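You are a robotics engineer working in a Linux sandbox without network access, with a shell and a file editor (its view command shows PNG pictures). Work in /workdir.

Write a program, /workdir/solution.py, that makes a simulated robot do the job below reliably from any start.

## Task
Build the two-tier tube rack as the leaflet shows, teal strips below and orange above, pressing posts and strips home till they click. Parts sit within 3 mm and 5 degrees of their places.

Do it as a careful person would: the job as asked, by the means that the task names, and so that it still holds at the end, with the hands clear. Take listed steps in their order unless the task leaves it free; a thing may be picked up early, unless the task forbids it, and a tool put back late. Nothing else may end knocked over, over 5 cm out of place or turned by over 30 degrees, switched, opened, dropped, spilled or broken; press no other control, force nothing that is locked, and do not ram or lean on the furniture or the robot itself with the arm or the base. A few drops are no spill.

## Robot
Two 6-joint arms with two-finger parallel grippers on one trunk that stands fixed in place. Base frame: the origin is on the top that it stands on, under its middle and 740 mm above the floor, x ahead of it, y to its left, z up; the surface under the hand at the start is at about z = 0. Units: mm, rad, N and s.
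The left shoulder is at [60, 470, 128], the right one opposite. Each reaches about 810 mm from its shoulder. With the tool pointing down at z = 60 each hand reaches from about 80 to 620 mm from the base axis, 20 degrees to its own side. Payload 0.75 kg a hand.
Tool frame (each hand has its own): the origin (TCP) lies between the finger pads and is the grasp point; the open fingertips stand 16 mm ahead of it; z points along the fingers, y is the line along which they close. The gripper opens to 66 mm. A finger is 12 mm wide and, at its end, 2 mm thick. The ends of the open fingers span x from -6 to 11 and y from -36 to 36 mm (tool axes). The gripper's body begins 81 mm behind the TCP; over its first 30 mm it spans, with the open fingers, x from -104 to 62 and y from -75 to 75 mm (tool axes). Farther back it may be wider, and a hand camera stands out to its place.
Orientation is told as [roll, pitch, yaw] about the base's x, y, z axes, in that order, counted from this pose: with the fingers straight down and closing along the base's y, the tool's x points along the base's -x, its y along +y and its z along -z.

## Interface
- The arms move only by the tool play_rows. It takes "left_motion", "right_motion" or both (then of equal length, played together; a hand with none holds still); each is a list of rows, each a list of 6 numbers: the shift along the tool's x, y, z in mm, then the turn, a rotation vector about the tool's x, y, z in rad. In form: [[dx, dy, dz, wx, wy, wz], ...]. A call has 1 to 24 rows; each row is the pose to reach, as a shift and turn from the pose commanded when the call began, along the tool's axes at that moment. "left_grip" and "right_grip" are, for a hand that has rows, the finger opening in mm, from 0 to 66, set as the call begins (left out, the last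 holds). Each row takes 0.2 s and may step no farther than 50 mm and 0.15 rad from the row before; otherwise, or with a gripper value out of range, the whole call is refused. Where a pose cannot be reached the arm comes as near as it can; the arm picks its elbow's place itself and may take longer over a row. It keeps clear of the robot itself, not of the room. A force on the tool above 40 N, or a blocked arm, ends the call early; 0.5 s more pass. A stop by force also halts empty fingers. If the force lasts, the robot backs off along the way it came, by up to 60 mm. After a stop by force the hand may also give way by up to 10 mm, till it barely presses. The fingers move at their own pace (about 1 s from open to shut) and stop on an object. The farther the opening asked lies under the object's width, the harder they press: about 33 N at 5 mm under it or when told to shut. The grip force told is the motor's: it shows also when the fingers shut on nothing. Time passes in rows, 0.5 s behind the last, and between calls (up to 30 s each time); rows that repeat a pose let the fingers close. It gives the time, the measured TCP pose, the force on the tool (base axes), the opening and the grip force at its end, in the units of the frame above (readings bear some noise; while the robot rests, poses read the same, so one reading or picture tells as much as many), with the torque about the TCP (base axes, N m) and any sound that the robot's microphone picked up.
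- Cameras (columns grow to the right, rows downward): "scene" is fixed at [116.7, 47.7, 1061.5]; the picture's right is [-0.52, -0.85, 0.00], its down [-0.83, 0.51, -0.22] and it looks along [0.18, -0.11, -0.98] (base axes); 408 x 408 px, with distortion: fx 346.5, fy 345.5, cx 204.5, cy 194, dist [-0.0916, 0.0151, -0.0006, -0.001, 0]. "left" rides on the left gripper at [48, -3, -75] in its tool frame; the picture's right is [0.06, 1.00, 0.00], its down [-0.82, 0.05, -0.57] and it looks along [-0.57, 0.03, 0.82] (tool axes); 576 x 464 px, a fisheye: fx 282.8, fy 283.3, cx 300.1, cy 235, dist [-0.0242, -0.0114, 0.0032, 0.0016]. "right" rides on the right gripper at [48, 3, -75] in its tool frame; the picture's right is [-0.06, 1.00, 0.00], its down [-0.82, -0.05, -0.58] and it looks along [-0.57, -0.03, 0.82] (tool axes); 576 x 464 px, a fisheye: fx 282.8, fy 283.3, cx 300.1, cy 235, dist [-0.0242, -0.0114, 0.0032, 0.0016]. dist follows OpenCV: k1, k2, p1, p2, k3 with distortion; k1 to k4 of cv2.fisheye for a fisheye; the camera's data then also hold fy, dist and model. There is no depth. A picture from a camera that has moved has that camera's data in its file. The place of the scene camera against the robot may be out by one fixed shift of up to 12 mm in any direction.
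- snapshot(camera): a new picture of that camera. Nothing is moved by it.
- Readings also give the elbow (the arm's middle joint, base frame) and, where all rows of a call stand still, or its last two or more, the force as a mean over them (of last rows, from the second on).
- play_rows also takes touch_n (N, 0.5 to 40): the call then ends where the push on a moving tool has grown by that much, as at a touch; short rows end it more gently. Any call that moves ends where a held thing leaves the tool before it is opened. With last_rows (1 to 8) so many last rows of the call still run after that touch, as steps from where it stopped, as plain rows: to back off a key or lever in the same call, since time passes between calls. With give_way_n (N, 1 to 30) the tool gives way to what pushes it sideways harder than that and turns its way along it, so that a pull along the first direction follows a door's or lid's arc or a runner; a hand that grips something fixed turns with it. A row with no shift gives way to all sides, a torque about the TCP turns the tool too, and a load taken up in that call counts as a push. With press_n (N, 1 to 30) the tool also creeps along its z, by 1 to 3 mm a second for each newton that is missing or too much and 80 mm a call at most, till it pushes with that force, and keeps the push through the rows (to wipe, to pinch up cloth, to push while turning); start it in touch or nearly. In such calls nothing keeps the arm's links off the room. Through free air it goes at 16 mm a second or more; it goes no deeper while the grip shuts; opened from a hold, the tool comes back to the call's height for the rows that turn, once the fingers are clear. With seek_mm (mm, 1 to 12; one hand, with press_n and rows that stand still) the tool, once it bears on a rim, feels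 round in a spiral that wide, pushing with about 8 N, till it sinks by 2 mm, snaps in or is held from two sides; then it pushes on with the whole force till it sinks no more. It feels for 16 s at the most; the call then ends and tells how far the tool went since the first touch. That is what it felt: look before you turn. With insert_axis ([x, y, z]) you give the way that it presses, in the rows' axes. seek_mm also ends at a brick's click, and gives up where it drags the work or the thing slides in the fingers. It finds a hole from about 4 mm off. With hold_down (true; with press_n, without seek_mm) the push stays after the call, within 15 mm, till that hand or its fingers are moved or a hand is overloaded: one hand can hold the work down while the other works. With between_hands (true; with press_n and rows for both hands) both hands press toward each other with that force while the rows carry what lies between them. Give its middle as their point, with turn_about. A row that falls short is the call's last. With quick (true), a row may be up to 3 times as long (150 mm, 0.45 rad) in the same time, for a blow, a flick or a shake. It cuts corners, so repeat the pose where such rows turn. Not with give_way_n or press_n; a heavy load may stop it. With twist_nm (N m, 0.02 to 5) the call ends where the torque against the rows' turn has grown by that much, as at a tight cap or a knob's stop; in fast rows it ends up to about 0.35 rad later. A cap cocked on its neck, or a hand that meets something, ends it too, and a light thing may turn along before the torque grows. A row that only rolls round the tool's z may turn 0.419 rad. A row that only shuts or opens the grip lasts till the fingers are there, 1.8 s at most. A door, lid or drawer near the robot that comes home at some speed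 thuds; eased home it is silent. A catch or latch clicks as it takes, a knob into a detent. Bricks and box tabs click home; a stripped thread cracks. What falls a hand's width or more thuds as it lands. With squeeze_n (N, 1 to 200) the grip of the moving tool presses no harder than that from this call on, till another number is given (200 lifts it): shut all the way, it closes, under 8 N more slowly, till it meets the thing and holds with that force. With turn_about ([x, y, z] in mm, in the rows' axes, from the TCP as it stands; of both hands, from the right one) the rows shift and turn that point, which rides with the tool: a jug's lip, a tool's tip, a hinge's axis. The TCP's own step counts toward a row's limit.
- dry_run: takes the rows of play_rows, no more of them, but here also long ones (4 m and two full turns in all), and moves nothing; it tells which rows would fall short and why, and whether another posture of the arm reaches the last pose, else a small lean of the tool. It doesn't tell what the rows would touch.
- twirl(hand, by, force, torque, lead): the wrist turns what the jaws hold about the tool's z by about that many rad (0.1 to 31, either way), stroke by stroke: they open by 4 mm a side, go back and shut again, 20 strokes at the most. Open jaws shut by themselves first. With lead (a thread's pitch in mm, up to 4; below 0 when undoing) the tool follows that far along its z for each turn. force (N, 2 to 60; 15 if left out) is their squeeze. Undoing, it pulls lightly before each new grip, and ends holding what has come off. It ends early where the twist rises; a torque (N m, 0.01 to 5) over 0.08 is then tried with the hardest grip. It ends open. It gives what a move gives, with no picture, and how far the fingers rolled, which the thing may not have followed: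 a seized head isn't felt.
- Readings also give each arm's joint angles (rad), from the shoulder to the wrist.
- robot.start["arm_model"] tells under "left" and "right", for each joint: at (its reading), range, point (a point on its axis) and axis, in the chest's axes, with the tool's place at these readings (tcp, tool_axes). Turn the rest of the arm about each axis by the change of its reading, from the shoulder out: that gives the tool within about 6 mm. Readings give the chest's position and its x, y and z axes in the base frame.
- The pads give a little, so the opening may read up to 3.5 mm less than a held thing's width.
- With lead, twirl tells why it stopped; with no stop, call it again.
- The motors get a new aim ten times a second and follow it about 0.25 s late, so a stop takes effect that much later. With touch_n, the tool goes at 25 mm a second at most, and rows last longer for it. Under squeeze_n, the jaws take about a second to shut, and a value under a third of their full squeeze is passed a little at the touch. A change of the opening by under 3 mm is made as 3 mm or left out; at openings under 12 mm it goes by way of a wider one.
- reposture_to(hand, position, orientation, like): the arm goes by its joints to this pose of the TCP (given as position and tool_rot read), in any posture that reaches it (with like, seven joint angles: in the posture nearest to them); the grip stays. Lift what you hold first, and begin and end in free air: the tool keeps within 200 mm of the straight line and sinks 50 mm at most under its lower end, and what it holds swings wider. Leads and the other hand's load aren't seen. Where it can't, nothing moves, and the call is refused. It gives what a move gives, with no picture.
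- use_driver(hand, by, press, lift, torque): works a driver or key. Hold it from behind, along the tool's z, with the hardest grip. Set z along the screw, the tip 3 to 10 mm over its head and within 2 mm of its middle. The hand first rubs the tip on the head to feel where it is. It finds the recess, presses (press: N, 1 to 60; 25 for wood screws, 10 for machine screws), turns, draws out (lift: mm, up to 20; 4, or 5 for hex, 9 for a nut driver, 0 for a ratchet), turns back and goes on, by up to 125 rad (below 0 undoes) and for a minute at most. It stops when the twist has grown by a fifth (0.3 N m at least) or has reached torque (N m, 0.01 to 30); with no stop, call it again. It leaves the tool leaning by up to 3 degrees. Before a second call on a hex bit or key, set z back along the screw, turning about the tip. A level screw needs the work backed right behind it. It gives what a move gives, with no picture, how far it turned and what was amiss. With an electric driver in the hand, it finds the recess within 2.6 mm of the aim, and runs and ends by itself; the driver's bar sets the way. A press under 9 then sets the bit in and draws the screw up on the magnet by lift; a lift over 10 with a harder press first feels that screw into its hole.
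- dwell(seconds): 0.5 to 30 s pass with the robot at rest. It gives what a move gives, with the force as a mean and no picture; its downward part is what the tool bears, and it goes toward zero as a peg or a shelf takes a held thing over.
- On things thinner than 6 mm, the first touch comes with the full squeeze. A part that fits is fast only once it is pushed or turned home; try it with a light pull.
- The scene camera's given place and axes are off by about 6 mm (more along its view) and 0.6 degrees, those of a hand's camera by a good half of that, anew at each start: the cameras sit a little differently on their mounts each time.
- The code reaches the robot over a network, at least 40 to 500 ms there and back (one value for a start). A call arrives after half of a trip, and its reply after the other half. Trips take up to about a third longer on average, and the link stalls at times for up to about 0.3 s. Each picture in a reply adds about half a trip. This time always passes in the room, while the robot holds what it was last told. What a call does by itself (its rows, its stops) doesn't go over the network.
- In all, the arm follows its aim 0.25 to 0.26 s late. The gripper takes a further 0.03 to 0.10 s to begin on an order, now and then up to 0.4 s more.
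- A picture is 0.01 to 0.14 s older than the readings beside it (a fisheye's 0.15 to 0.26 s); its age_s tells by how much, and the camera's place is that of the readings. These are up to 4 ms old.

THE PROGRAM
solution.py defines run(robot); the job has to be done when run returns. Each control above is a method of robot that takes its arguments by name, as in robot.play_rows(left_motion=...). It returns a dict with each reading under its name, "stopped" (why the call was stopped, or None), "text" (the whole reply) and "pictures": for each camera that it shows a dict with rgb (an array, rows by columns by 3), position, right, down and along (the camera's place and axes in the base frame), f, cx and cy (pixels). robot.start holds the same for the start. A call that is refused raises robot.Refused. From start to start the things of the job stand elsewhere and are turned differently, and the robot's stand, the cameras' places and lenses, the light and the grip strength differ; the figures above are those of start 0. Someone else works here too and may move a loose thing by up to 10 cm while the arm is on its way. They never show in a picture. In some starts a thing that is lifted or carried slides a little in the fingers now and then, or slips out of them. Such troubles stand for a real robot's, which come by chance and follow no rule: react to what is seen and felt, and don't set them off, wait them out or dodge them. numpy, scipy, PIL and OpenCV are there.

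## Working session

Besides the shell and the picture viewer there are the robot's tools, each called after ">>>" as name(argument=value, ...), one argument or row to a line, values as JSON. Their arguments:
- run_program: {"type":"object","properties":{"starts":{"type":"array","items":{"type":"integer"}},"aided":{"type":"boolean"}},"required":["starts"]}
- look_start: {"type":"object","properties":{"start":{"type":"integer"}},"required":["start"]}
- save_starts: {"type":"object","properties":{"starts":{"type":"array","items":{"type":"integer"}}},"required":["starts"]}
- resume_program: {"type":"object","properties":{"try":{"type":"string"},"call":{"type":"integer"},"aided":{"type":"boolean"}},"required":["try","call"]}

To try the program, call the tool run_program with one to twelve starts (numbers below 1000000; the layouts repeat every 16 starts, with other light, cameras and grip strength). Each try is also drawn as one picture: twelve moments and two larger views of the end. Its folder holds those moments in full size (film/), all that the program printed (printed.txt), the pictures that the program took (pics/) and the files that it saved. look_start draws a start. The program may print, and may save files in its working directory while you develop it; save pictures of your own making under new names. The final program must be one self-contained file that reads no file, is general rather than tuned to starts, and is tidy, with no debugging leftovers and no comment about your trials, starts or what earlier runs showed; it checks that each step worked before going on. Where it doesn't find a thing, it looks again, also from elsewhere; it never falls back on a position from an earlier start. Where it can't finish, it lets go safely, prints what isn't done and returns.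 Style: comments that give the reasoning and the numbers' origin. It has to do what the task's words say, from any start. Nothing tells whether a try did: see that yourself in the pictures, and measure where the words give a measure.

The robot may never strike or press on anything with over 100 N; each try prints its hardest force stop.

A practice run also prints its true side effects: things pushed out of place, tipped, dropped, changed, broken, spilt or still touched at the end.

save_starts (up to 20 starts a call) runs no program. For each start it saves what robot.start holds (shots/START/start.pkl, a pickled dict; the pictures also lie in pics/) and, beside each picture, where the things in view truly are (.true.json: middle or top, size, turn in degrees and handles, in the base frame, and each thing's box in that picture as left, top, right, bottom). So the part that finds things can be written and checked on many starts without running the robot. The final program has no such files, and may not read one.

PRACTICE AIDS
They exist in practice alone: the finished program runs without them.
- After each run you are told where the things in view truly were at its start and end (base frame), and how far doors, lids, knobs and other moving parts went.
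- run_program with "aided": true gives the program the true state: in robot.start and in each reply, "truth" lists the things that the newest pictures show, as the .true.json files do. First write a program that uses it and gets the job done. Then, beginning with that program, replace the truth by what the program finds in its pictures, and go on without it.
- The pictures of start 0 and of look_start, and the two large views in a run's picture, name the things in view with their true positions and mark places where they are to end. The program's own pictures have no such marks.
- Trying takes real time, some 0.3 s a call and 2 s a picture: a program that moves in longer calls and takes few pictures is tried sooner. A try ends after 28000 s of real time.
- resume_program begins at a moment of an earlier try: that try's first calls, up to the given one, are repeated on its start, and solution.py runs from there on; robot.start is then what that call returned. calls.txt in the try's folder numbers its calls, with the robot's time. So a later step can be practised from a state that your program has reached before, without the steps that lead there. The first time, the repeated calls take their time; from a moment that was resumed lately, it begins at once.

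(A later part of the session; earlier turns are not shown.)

View /workdir/pics/scenes0.png

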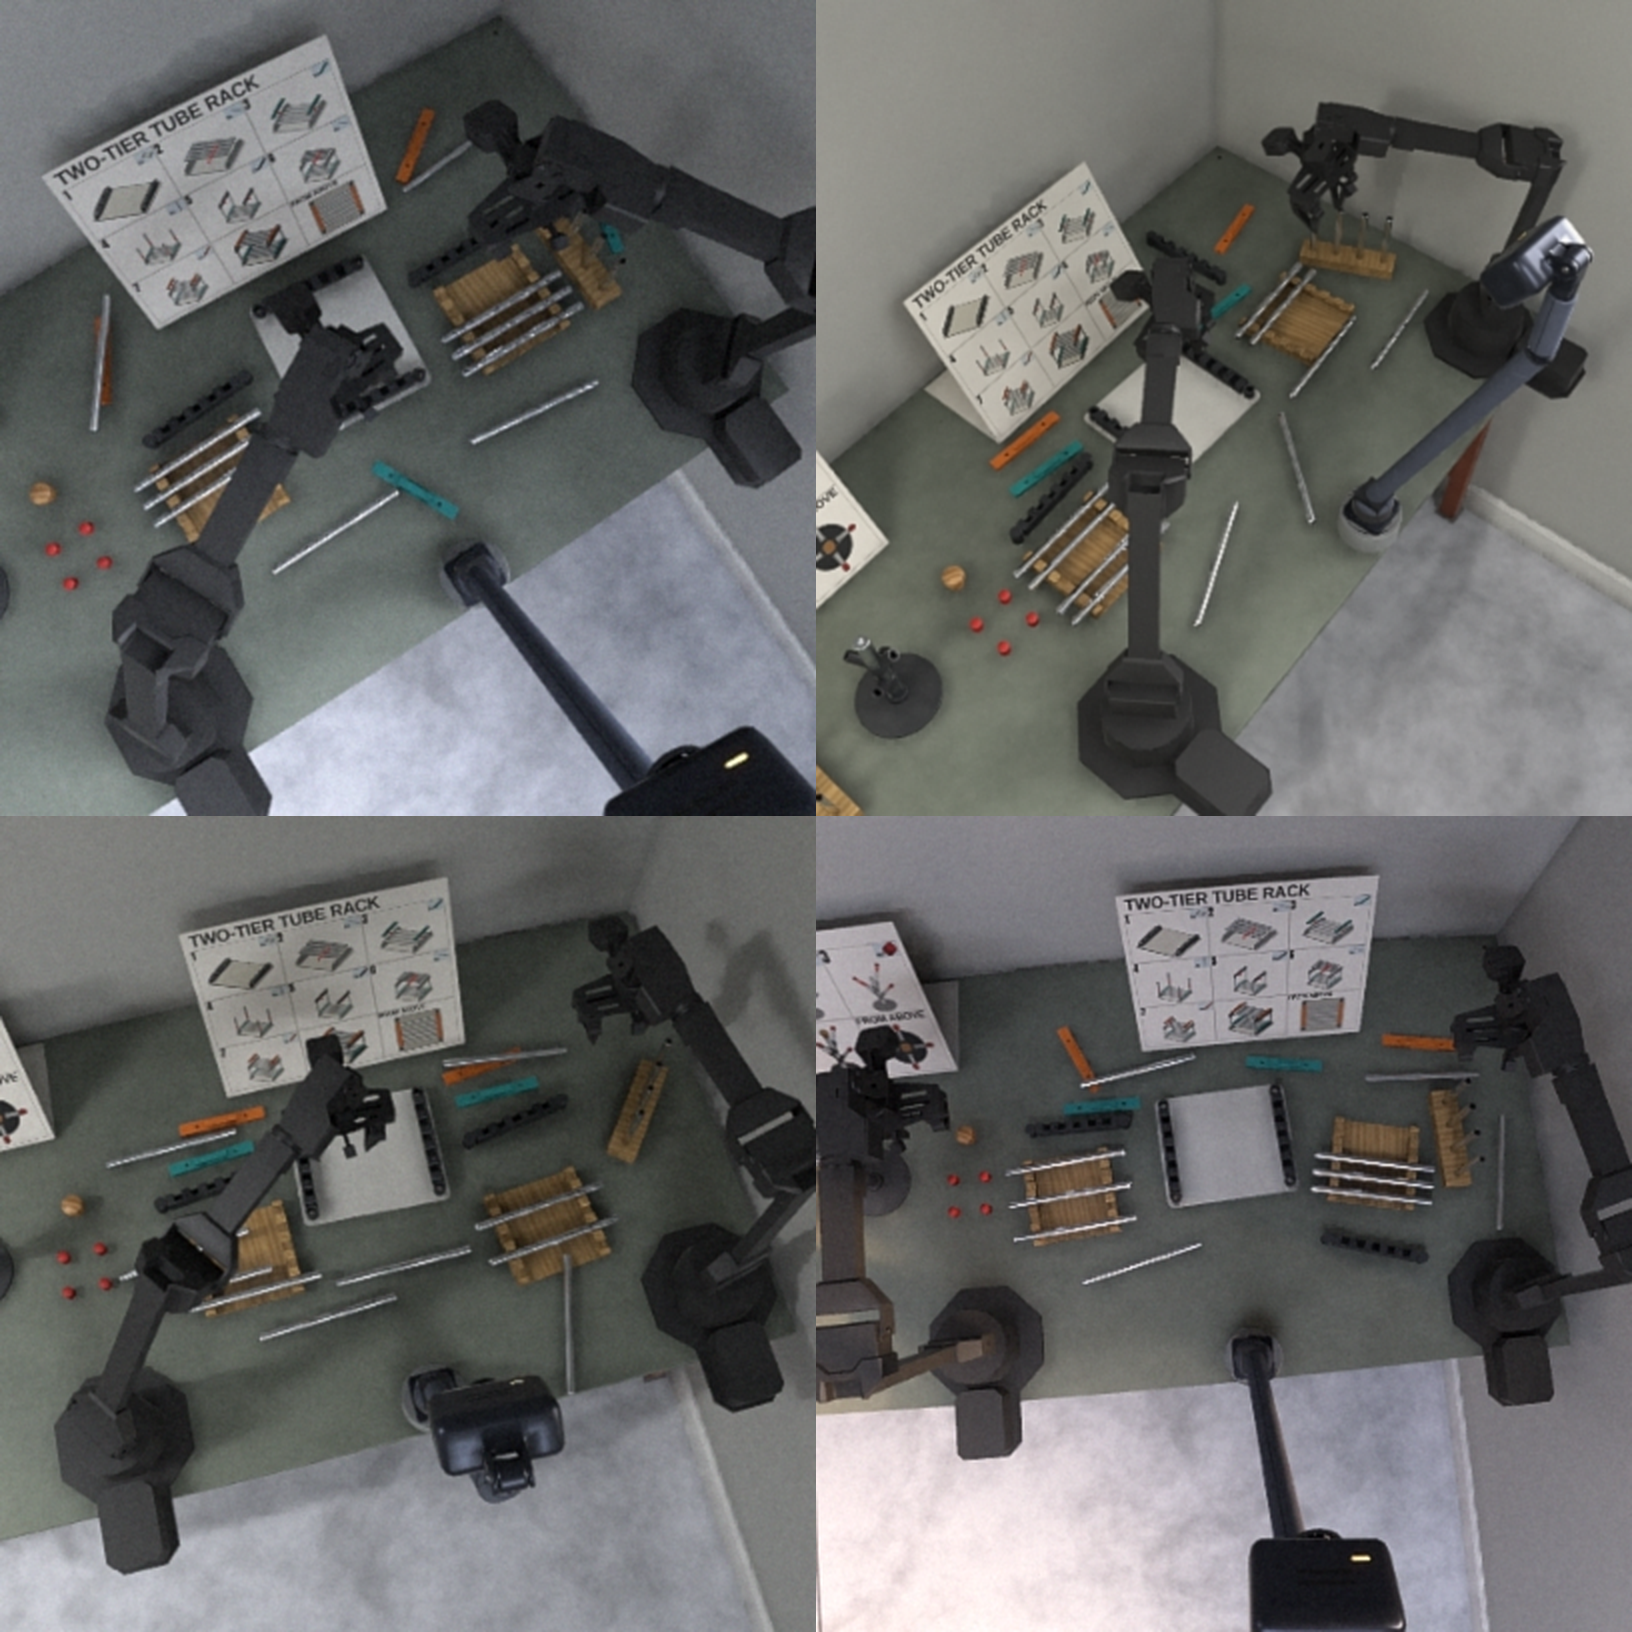

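View /workdir/pics/scenes1.png

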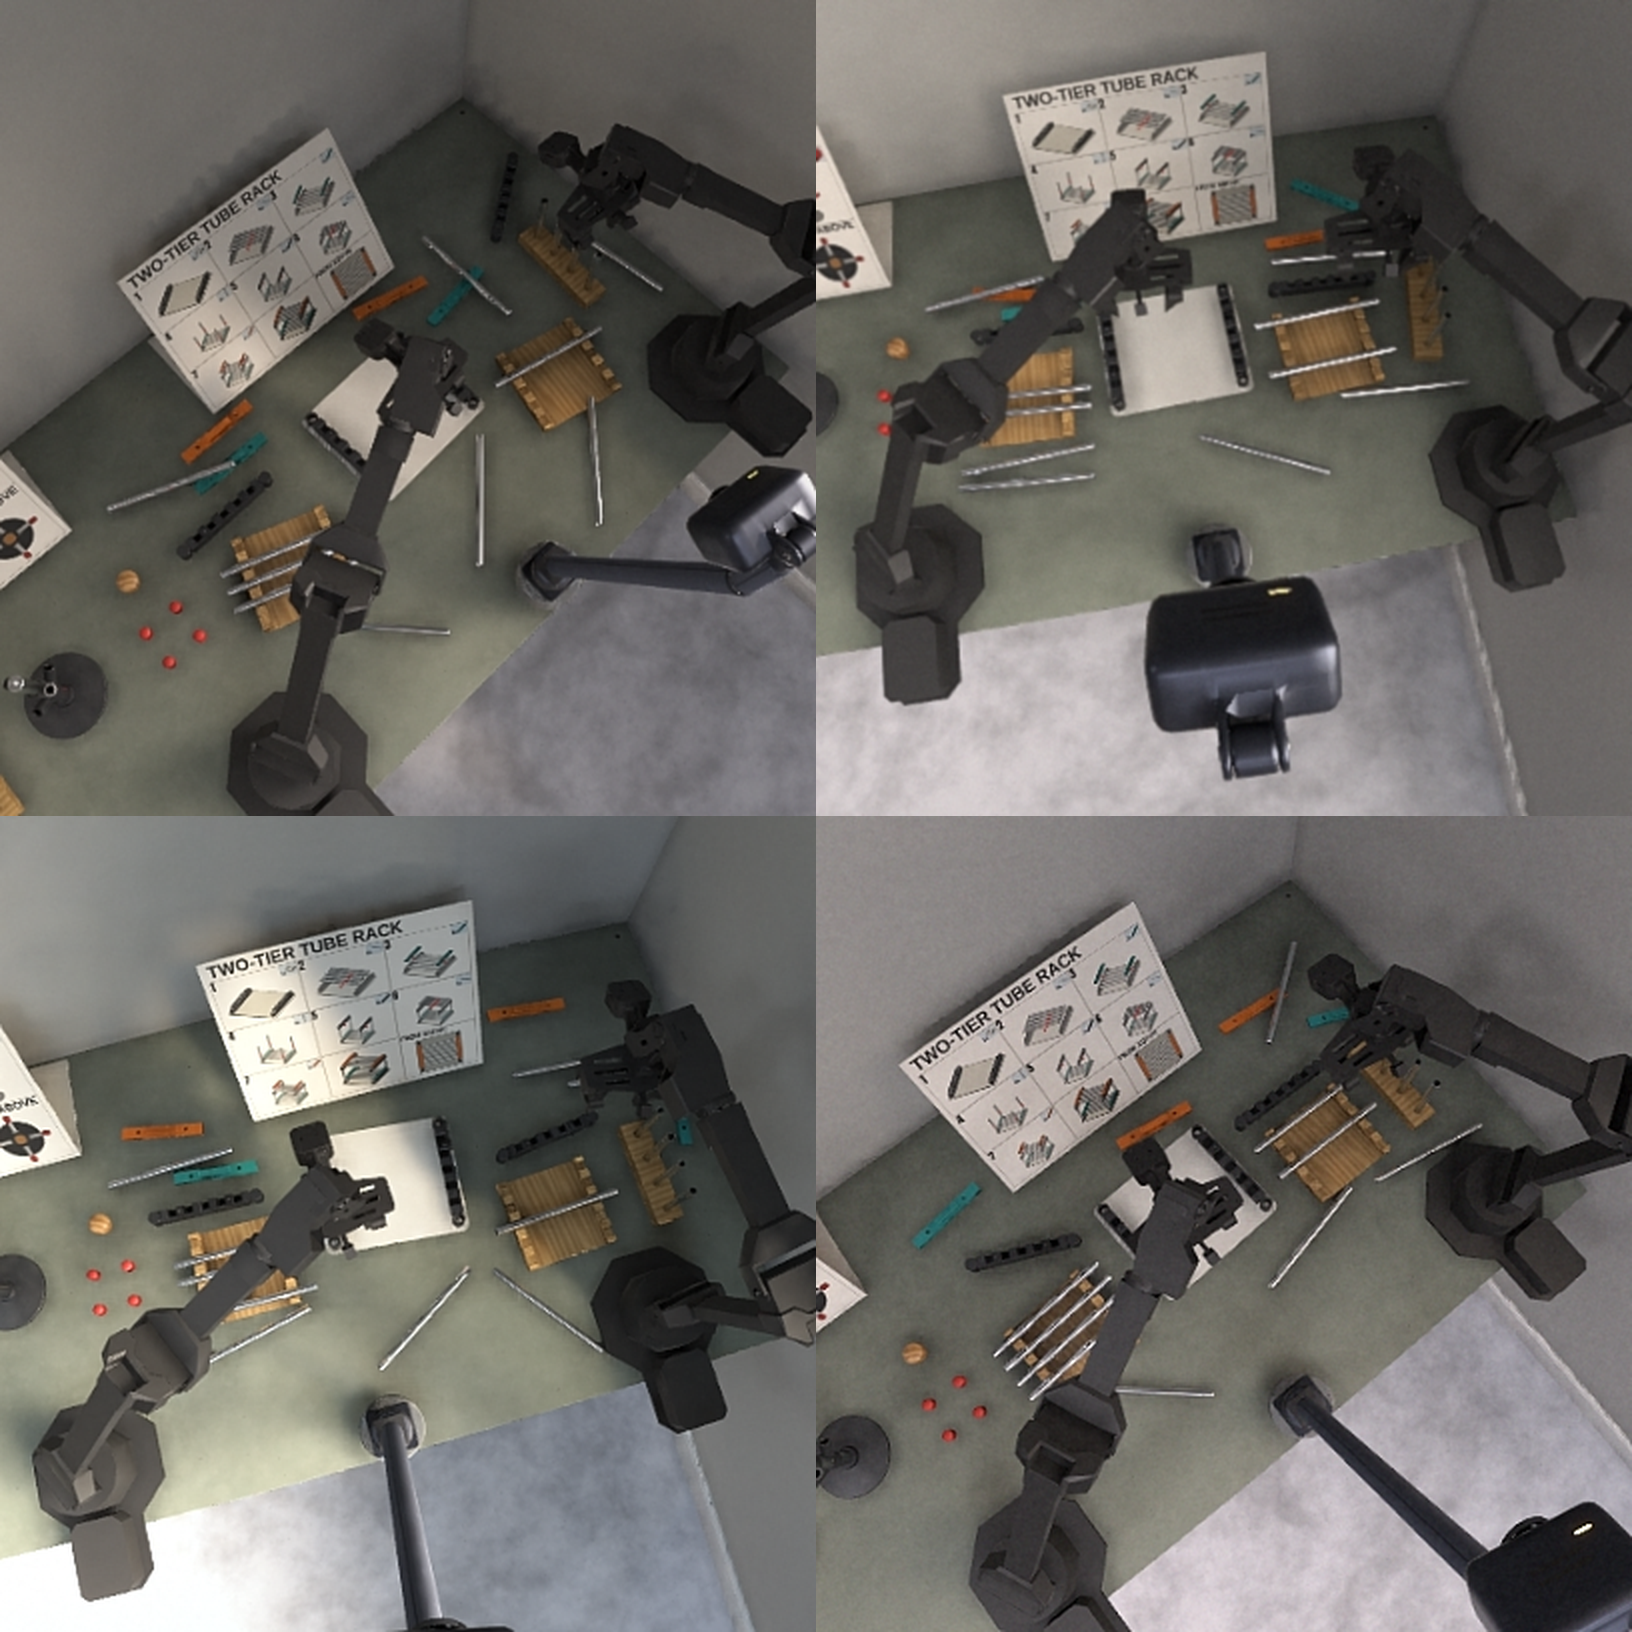

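View /workdir/pics/scenes2.png

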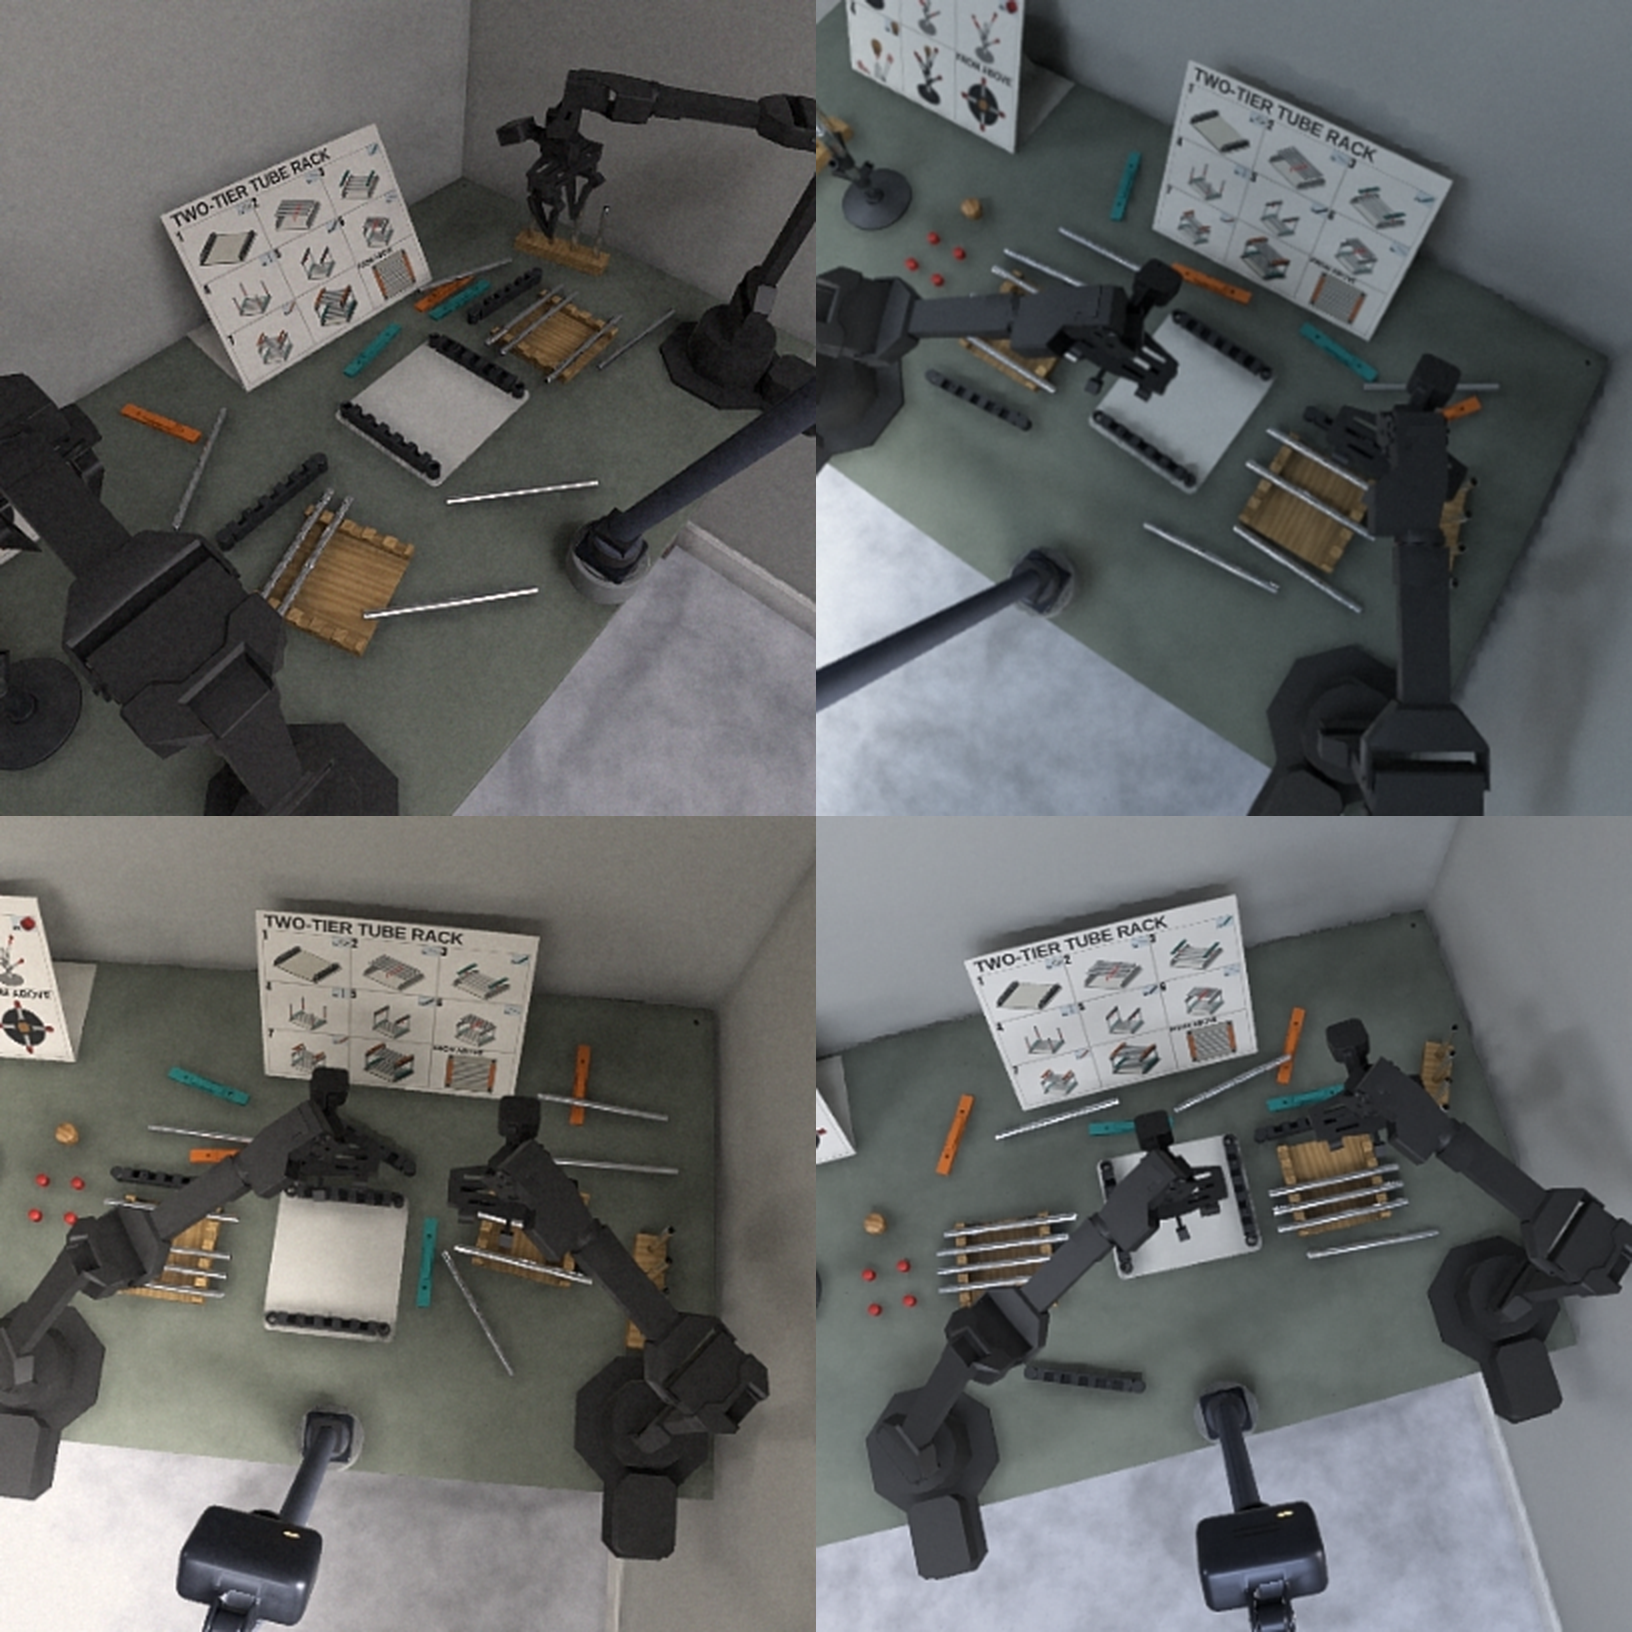

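View /workdir/pics/scenes3.png

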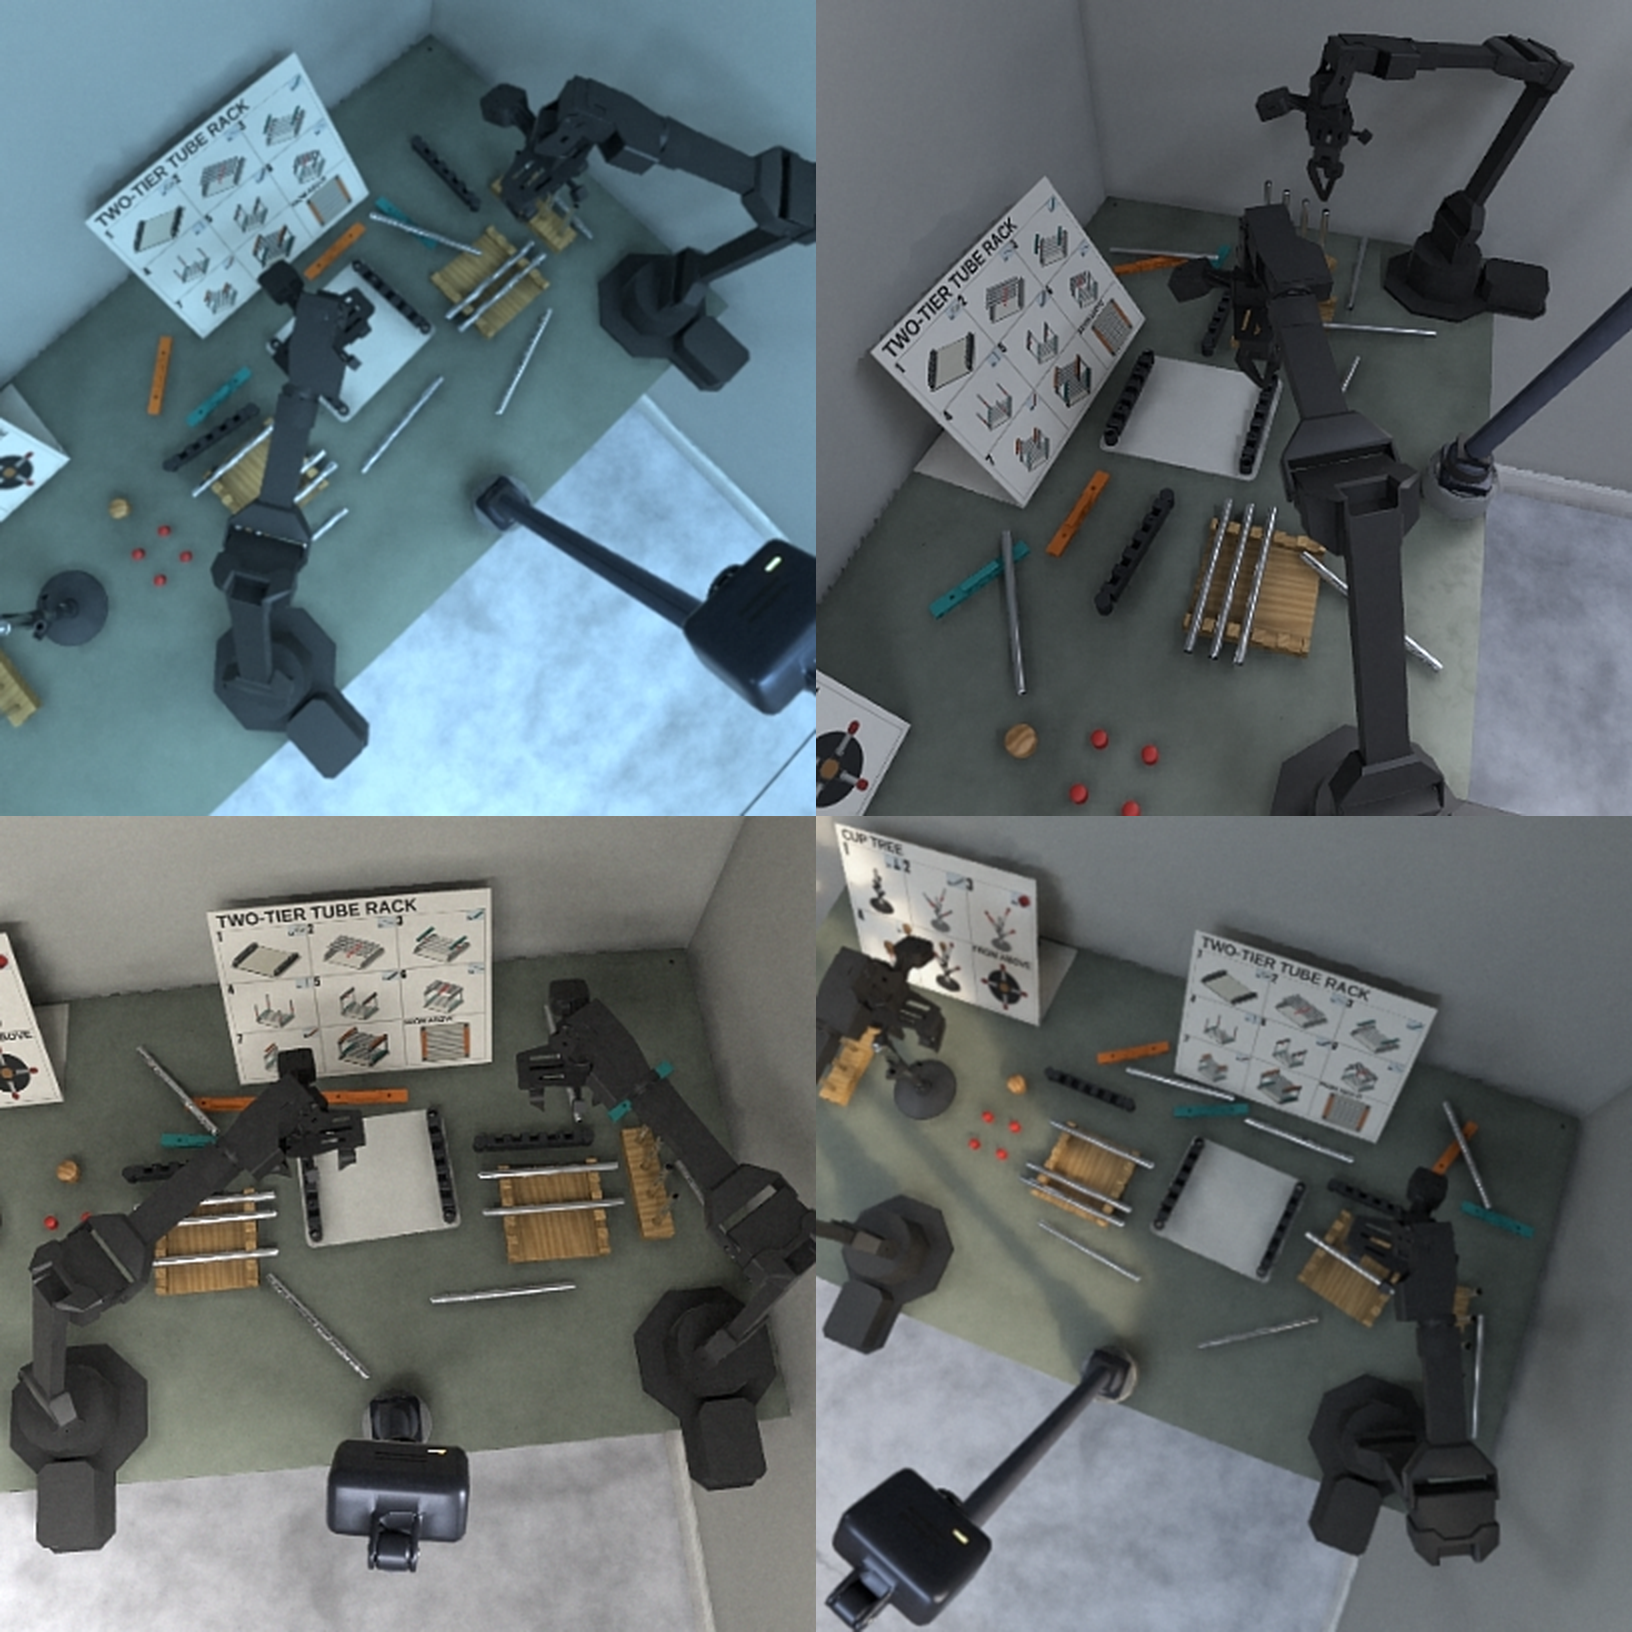

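```bash
mkdir -p /workdir/dev; cd /workdir; cat > dev/basic.py <<'E'
import numpy as np, time, pickle
from scipy.spatial.transform import Rotation as Rot
R0=np.diag([-1.,1.,-1.])
def rpy2R(r): return Rot.from_euler('xyz',r).as_matrix()@R0
def R2rpy(R): return Rot.from_matrix(R@R0).as_euler('xyz')
class Arm:
    def __init__(s,robot,side):
        s.robot=robot; s.side=side; s.last=robot.start; s.sync()
    def meas(s,r=None):
        r=r or s.last
        return np.array(r[s.side+'_position'],float), rpy2R(r[s.side+'_tool_rot'])
    def sync(s): s.p,s.R=s.meas()
    def go(s,p,R=None,step=40,astep=0.14,hold=0,grip=None,**kw):
        p=np.array(p,float); R=s.R if R is None else R
        while True:
            d=s.R.T@(p-s.p); w=Rot.from_matrix(s.R.T@R).as_rotvec()
            n=max(1,int(np.ceil(max(np.linalg.norm(d)/step,np.linalg.norm(w)/astep))))
            m=min(n,24-hold)
            rows=[list(map(float,np.r_[d,w]*(i+1)/n)) for i in range(m)]
            rows+= [rows[-1]]*hold
            a={s.side+'_motion':rows}
            if grip is not None: a[s.side+'_grip']=grip
            r=s.robot.play_rows(**a,**kw); s.last=r
            s.p=s.p+s.R@np.array(rows[-1][:3]); s.R=s.R@Rot.from_rotvec(rows[-1][3:]).as_matrix()
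            if m==n or r['stopped']: return r
E
cat dev/basic.py > solution.py; cat >> solution.py <<'E'
def run(robot):
    print([m for m in dir(robot) if not m.startswith('_')])
    L=Arm(robot,'left'); Rr=Arm(robot,'right')
    log=[]
    def snap(A):
        t=time.time(); r=robot.snapshot(camera=A.side); log.append(r); print('snap',time.time()-t); return r
    def go(A,p,rpy,**k):
        t=time.time(); r=A.go(p,rpy2R(rpy),**k); print('cmd',p,rpy,'meas',r[A.side+'_position'],r[A.side+'_tool_rot'],r['stopped'],r['clock'],list(r['pictures']),'real %.2f'%(time.time()-t)); return r
    r=go(L,[400,20,260],[0,-0.3,0]); print(r['text']); print(r.keys())
    r=snap(L); print(r['text']); print(r.keys()); print(r.get('truth'))
    go(L,[500,80,220],[0,-0.5,0],hold=2); snap(L)
    go(L,[500,-40,220],[0,-0.5,0],hold=2); snap(L)
    go(L,[400,0,200],[0,0.3,0],hold=2); snap(L)
    go(L,[300,0,100],[0,0.3,0],hold=2); snap(L)
    go(L,[290,60,80],[0,0,0],hold=2); snap(L)
    go(L,[250,-10,70],[0,0,0],hold=2); snap(L)
    go(L,[250,100,150],[0,0,0],hold=2)
    go(L,[140,0,150],[0,0,-1.57],hold=2); snap(L)
    go(L,[170,0,70],[0,0,-1.57],hold=2); snap(L)
    go(Rr,[430,-260,90],[0,0,0],hold=2); r=snap(Rr); print(r.get('truth'))
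    go(Rr,[400,-260,70],[0,0,0],hold=2); snap(Rr)
    go(Rr,[480,-260,90],[0,0,0],hold=2); snap(Rr)
    go(Rr,[600,-290,90],[0,0,0],hold=2); r=snap(Rr); print(r.get('truth'))
    r=robot.dry_run(right_motion=[[-400,0,0,0,0,0]]); print(r)
    r=robot.dwell(seconds=1); print(r['text'])
    pickle.dump(log,open('log.pkl','wb'))
E
```

```text
(no output)
```

>>> run_program(
  starts=[0],
  aided=true,
)

```text
start 0: the program ran to its end; ended at 26 s after 29 calls; force stops 1, the hardest at 50 N; side effects: none; picture: runs/002_start0/film.png
truly, at the start (base frame, mm): white rack base middle [405.0, -16.0, 20.0], turned 175.0 degrees; long bright tube middle [161.0, 139.0, 6.0], turned -90.0 degrees; long bright tube middle [580.0, 317.0, 20.0], turned 147.0 degrees; long bright tube middle [313.0, 252.0, 22.0], turned -89.0 degrees; long bright tube middle [344.0, 252.0, 22.0], turned -89.0 degrees; long bright tube middle [375.0, 253.0, 22.0], turned -89.0 degrees; long bright tube middle [254.0, -261.0, 22.0], turned -92.0 degrees; long bright tube middle [285.0, -262.0, 22.0], turned -92.0 degrees; long bright tube middle [316.0, -263.0, 22.0], turned -92.0 degrees; long bright tube middle [585.0, -353.0, 6.0], turned -84.0 degrees; long bright tube middle [151.0, -215.0, 6.0], turned -97.0 degrees; black side rail middle [431.0, 222.0, 17.0], turned 3.0 degrees; black side rail middle [430.0, -260.0, 17.0], turned 0.0 degrees; short bright post middle [256.0, -415.0, 71.0], turned 91.0 degrees; short bright post middle [302.0, -415.0, 71.0], turned 91.0 degrees; short bright post middle [347.0, -414.0, 71.0], turned 91.0 degrees
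truly, at the end (base frame, mm): white rack base middle [408.0, -35.0, 20.0], turned 176.0 degrees; long bright tube middle [161.0, 139.0, 6.0], turned -90.0 degrees; long bright tube middle [580.0, 317.0, 20.0], turned 147.0 degrees; long bright tube middle [313.0, 252.0, 22.0], turned -89.0 degrees; long bright tube middle [344.0, 252.0, 22.0], turned -89.0 degrees; long bright tube middle [375.0, 253.0, 22.0], turned -89.0 degrees; long bright tube middle [254.0, -261.0, 22.0], turned -92.0 degrees; long bright tube middle [285.0, -262.0, 22.0], turned -92.0 degrees; long bright tube middle [316.0, -263.0, 22.0], turned -92.0 degrees; long bright tube middle [585.0, -353.0, 6.0], turned -84.0 degrees; long bright tube middle [151.0, -215.0, 6.0], turned -97.0 degrees; black side rail middle [431.0, 222.0, 17.0], turned 3.0 degrees; black side rail middle [430.0, -260.0, 17.0], turned 0.0 degrees; short bright post middle [256.0, -415.0, 71.0], turned 91.0 degrees; short bright post middle [302.0, -415.0, 71.0], turned 91.0 degrees; short bright post middle [347.0, -414.0, 71.0], turned 91.0 degrees
: [344.0, 252.0, 22.0], 'size': [220.0, 12.0, 12.0], 'yaw': -89.0, 'tilt': 0, 'foot_top_z': [16.0, 28.0]}, {'name': 'long bright tube', 'centre': [375.0, 253.0, 22.0], 'size': [220.0, 12.0, 12.0], 'yaw': -89.0, 'tilt': 0, 'foot_top_z': [16.0, 28.0]}, {'name': 'long bright tube', 'centre': [254.0, -261.0, 22.0], 'size': [220.0, 12.0, 12.0], 'yaw': -92.0, 'tilt': 0, 'foot_top_z': [16.0, 28.0]}, {'name': 'long bright tube', 'centre': [285.0, -262.0, 22.0], 'size': [220.0, 12.0, 12.0], 'yaw': -92.0, 'tilt': 0, 'foot_top_z': [16.0, 28.0]}, {'name': 'long bright tube', 'centre': [316.0, -263.0, 22.0], 'size': [220.0, 12.0, 12.0], 'yaw': -92.0, 'tilt': 0, 'foot_top_z': [16.0, 28.0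]}, {'name': 'long bright tube', 'centre': [585.0, -353.0, 6.0], 'size': [220.0, 12.0, 12.0], 'yaw': -84.0, 'tilt': 0, 'foot_top_z': [0.0, 13.0]}, {'name': 'long bright tube', 'centre': [151.0, -215.0, 6.0], 'size': [220.0, 12.0, 12.0], 'yaw': -97.0, 'tilt': 0, 'foot_top_z': [0.0, 13.0]}, {'name': 'black side rail', 'centre': [431.0, 222.0, 17.0], 'size': [21.0, 195.0, 34.0], 'yaw': 3.0, 'tilt': 0, 'foot_top_z': [0.0, 34.0]}, {'name': 'black side rail', 'centre': [430.0, -260.0, 17.0], 'size': [21.0, 195.0, 34.0], 'yaw': 0.0, 'tilt': 0, 'foot_top_z': [0.0, 34.0]}, {'name': 'short bright post', 'centre': [256.0, -415.0, 71.0], 'size': [12.0, 12.0, 130.0], 'yaw': 91.0, 'tilt': 0, 'foot_top_z': [6.0, 136.0]}, {'name': 'short bright post', 'centre': [302.0, -415.0, 71.0], 'size': [12.0, 12.0, 130.0], 'yaw': 91.0, 'tilt': 0, 'foot_top_z': [6.0, 136.0]}, {'name': 'short bright post', 'centre': [347.0, -414.0, 71.0], 'size': [12.0, 12.0, 130.0], 'yaw': 91.0, 'tilt': 0, 'foot_top_z': [6.0, 136.0]}], 'pictures': {}}
clock: 26.3
left_position: [278.9, 46.9, 34.6]
left_tool_rot: [0.616, 0.014, -1.534]
left_ft_force: [1.2, -1.5, 0.4]
left_mean force: [0.61, -1.62, 0.35]
left_torque: [0.02, -0.05, -0.05]
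left_grip_width: 65.8
left_grip_force: 0.1
left_joint angles: [1.335, 0.487, 0.0, 1.676, -0.744, 0.998, 0.218]
left_elbow: [105.0, 282.1, 365.0]
right_position: [600.8, -284.0, 88.8]
right_tool_rot: [0.005, -0.005, 0.0]
right_ft_force: [1.1, 0.4, 2.3]
right_mean force: [0.24, 0.69, 2.54]
right_torque: [-0.03, -0.13, -0.12]
right_grip_width: 66.0
right_grip_force: 0.0
right_joint angles: [0.33, 0.894, 0.0, 0.613, 0.003, 1.63, 0.33]
right_elbow: [316.9, -382.0, 269.1]
chest position: [0.2, -0.1, 127.9]
chest axes: [[1.0, 0.0, 0.0], [0.0, 1.0, 0.0], [0.0, 0.0, 1.0]]
stops so far: 1, the hardest at 50 N
```

```bash
cd /workdir; ls runs/002_start0 runs/002_start0/*/ | head -80; cut -c1-330 runs/002_start0/printed.txt | grep -v -e '^left_' -e '^right_' -e '^chest'; cut -c1-200 runs/002_start0/calls.txt | head -12
```

```text
runs/002_start0:
calls.txt
film
film.png
log.pkl
pics
printed.txt
solution.py

runs/002_start0/film/:
00_0s.png
01_0s.png
02_6s.png
03_6s.png
04_11s.png
05_11s.png
06_16s.png
07_16s.png
08_23s.png
09_23s.png
10_26s.png
11_26s.png

runs/002_start0/pics/:
000_left.json
000_left.png
000_right.json
000_right.png
000_scene.json
000_scene.png
002_left.json
002_left.png
004_left.json
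004_left.png
006_left.json
006_left.png
009_left.json
009_left.png
011_left.json
011_left.png
013_left.json
013_left.png
016_left.json
016_left.png
020_left.json
020_left.png
022_left.json
022_left.png
024_right.json
024_right.png
026_right.json
026_right.png
029_right.json
029_right.png
031_right.json
031_right.png
['Refused', 'start']
cmd [400, 20, 260] [0, -0.3, 0] meas [358.7, 22.1, 245.1] [0.004, -0.199, -0.003] None 1.3 [] real 0.91
clock: 1.3
left hand out of reach, approached as far as the arm can: row 3 (row 3: the arm is stretched; short by 9.0 mm and 0.017 rad)
left joints allow a turn about the tool's z of: [4.014, -2.094]
dict_keys(['stopped', 'text', 'clock', 'left_position', 'left_tool_rot', 'left_ft_force', 'left_torque', 'left_grip_width', 'left_grip_force', 'left_joint angles', 'left_elbow', 'left hand out of reach, approached as far as the arm can', 'right_position', 'right_tool_rot', 'right_ft_force', 'right_torque', 'right_grip_width', 'r
snap 0.9844803810119629
taken
dict_keys(['stopped', 'text', 'taken', 'truth', 'pictures'])
[{'name': 'white rack base', 'centre': [405.0, -16.0, 20.0], 'size': [244.0, 208.0, 40.0], 'yaw': 175.0, 'tilt': 0, 'foot_top_z': [0.0, 40.0]}, {'name': 'long bright tube', 'centre': [161.0, 139.0, 6.0], 'size': [220.0, 12.0, 12.0], 'yaw': -90.0, 'tilt': 0, 'foot_top_z': [0.0, 13.0]}, {'name': 'long bright tube', 'centre': [580.
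cmd [500, 80, 220] [0, -0.5, 0] meas [457.0, 80.7, 186.4] [0.007, -0.384, -0.002] None 3.3 [] real 0.74
snap 0.9269406795501709
cmd [500, -40, 220] [0, -0.5, 0] meas [457.6, 23.8, 196.4] [-0.002, -0.394, -0.002] None 4.5 [] real 0.74
snap 0.8704535961151123
cmd [400, 0, 200] [0, 0.3, 0] meas [439.0, 30.9, 191.5] [0.005, -0.262, -0.002] None 5.8 [] real 0.82
snap 1.066847324371338
cmd [300, 0, 100] [0, 0.3, 0] meas [409.8, 31.6, 52.7] [0.009, -0.257, -0.002] None 7.8 [] real 1.13
snap 0.8956084251403809
cmd [290, 60, 80] [0, 0, 0] meas [412.7, 92.9, 28.8] [0.016, -0.554, -0.004] None 9.5 [] real 0.81
snap 0.8390483856201172
cmd [250, -10, 70] [0, 0, 0] meas [406.9, 36.3, 24.4] [-0.004, -0.593, 0.046] None 11.2 [] real 0.94
snap 0.932875394821167
cmd [250, 100, 150] [0, 0, 0] meas [339.9, 130.3, 68.2] [0.007, -0.564, -0.007] None 13.1 [] real 0.90
cmd [140, 0, 150] [0, 0, -1.57] meas [278.0, 48.4, 34.2] [0.613, 0.009, -1.518] None 16.4 [] real 1.31
snap 1.1013987064361572
cmd [170, 0, 70] [0, 0, -1.57] meas [278.7, 46.6, 34.2] [0.618, 0.016, -1.539] stopped in row 2 (left hand): the force on the tool passed its limit at 50 N (the readings are from after the stop); the commanded pose is now the measured one 17.4 [] real 0.59
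snap 0.9556329250335693
cmd [430, -260, 90] [0, 0, 0] meas [432.1, -258.6, 92.5] [0.003, -0.005, 0.003] None 19.7 [] real 0.97
snap 0.9753758907318115
[{'name': 'white rack base', 'centre': [408.0, -35.0, 20.0], 'size': [244.0, 208.0, 40.0], 'yaw': 176.0, 'tilt': 0, 'foot_top_z': [0.0, 40.0]}, {'name': 'long bright tube', 'centre': [161.0, 139.0, 6.0], 'size': [220.0, 12.0, 12.0], 'yaw': -90.0, 'tilt': 0, 'foot_top_z': [0.0, 13.0]}, {'name': 'long bright tube', 'centre': [580.
cmd [400, -260, 70] [0, 0, 0] meas [405.0, -263.6, 64.1] [-0.005, 0.011, 0.003] None 21.0 [] real 0.65
snap 0.8424956798553467
cmd [480, -260, 90] [0, 0, 0] meas [480.4, -259.3, 90.7] [-0.002, 0.003, 0.003] None 22.7 [] real 0.76
snap 0.9935100078582764
cmd [600, -290, 90] [0, 0, 0] meas [601.0, -283.7, 89.6] [0.006, -0.007, 0.0] None 24.6 [] real 0.75
snap 0.7914648056030273
[{'name': 'white rack base', 'centre': [408.0, -35.0, 20.0], 'size': [244.0, 208.0, 40.0], 'yaw': 176.0, 'tilt': 0, 'foot_top_z': [0.0, 40.0]}, {'name': 'long bright tube', 'centre': [161.0, 139.0, 6.0], 'size': [220.0, 12.0, 12.0], 'yaw': -90.0, 'tilt': 0, 'foot_top_z': [0.0, 13.0]}, {'name': 'long bright tube', 'centre': [580.
{'stopped': None, 'text': 'right hand would fall short: row 1 (row 1: the arm is stretched; short by 387.0 mm and 0.0 rad; no clear posture reaches the last pose from here)', 'right hand would fall short': 'row 1 (row 1: the arm is stretched; short by 387.0 mm and 0.0 rad; no clear posture reaches the last pose from here)', 'tru
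clock: 26.3
stops so far: 1, the hardest at 50 N
1 1.3 s play_rows
2 1.4 s snapshot
3 3.3 s play_rows
4 3.4 s snapshot
5 4.5 s play_rows
6 4.6 s snapshot
7 5.8 s play_rows
8 5.8 s snapshot
9 7.8 s play_rows
10 7.9 s snapshot
11 9.5 s play_rows
12 9.6 s snapshot
```

View /workdir/runs/002_start0/film.png

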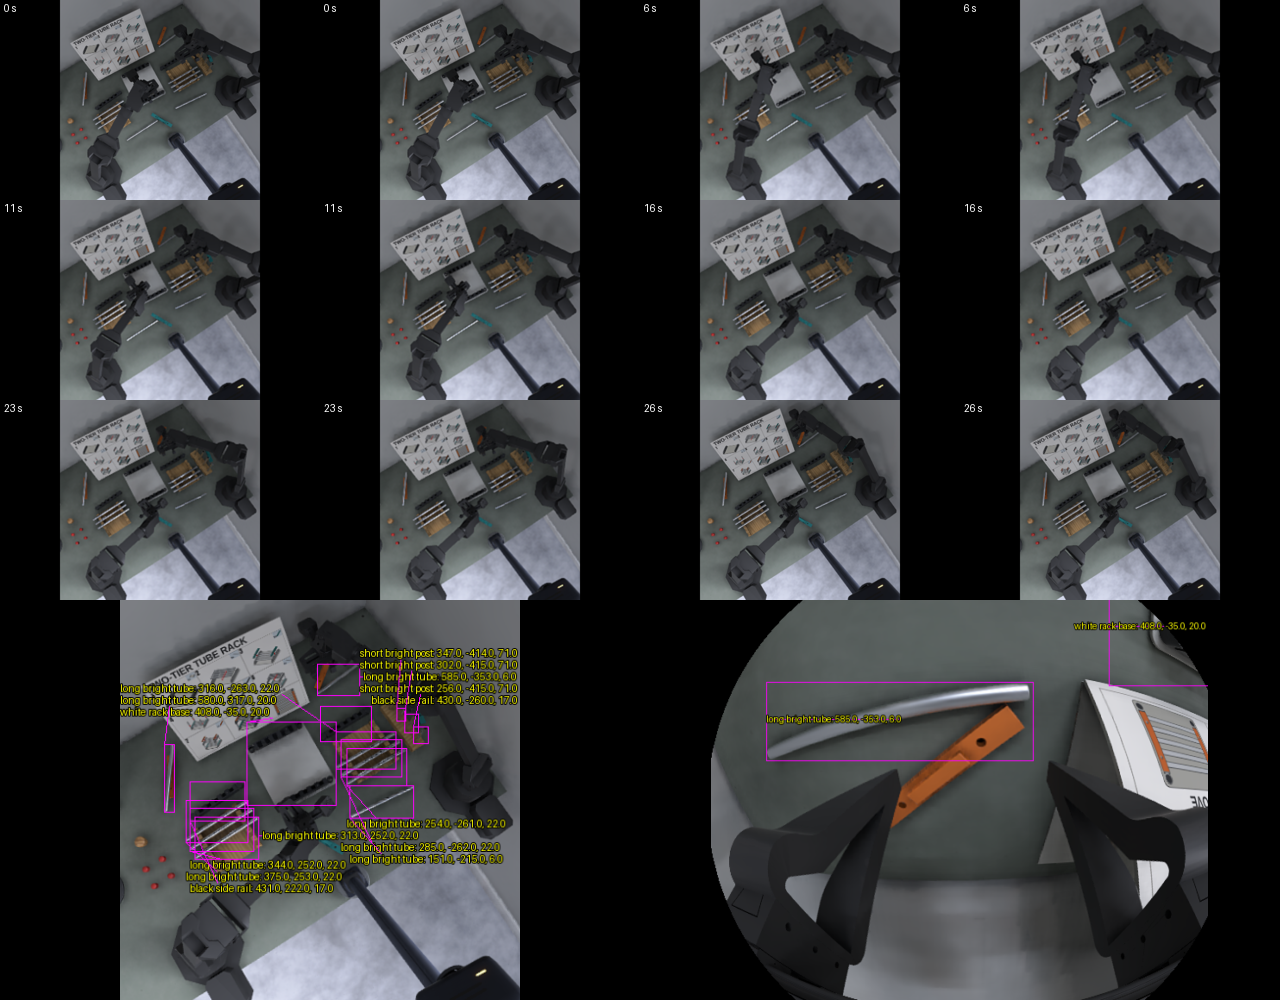

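```bash
cd /workdir; cat > dev/mont.py <<'E'
import sys
from PIL import Image, ImageDraw
def mont(files,out,scale=1.5,cols=2,crop=None):
    ims=[Image.open(f).convert('RGB') for f in files]
    if crop: ims=[i.crop(crop) for i in ims]
    w=int(max(i.width for i in ims)*scale);h=int(max(i.height for i in ims)*scale)
    W=Image.new('RGB',(w*cols,h*((len(ims)+cols-1)//cols)))
    for k,i in enumerate(ims):
        j=i.resize((int(i.width*scale),int(i.height*scale)),Image.LANCZOS)
        ImageDraw.Draw(j).text((3,3),files[k].split('/')[-1],fill=(255,255,0))
        W.paste(j,((k%cols)*w,(k//cols)*h))
    W.save(out)
if __name__=='__main__':
    import argparse
    a=argparse.ArgumentParser(); a.add_argument('files',nargs='+'); a.add_argument('-o',default='/workdir/pics/m.png'); a.add_argument('-s',type=float,default=1.5); a.add_argument('-c',type=int,default=2); a.add_argument('--crop',type=int,nargs=4)
    a=a.parse_args(); mont(a.files,a.o,a.s,a.c,a.crop)
E
P=runs/002_start0/pics; python3 dev/mont.py $P/004_left.png $P/013_left.png $P/024_right.png $P/026_right.png -o pics/m.png
python3 - <<'E'
from PIL import Image
im=Image.open('/workdir/runs/002_start0/pics/006_left.png').rotate(180); im.resize((1440,1160),Image.LANCZOS).save('/workdir/pics/m2.png')
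E
```

```text
(no output)
```

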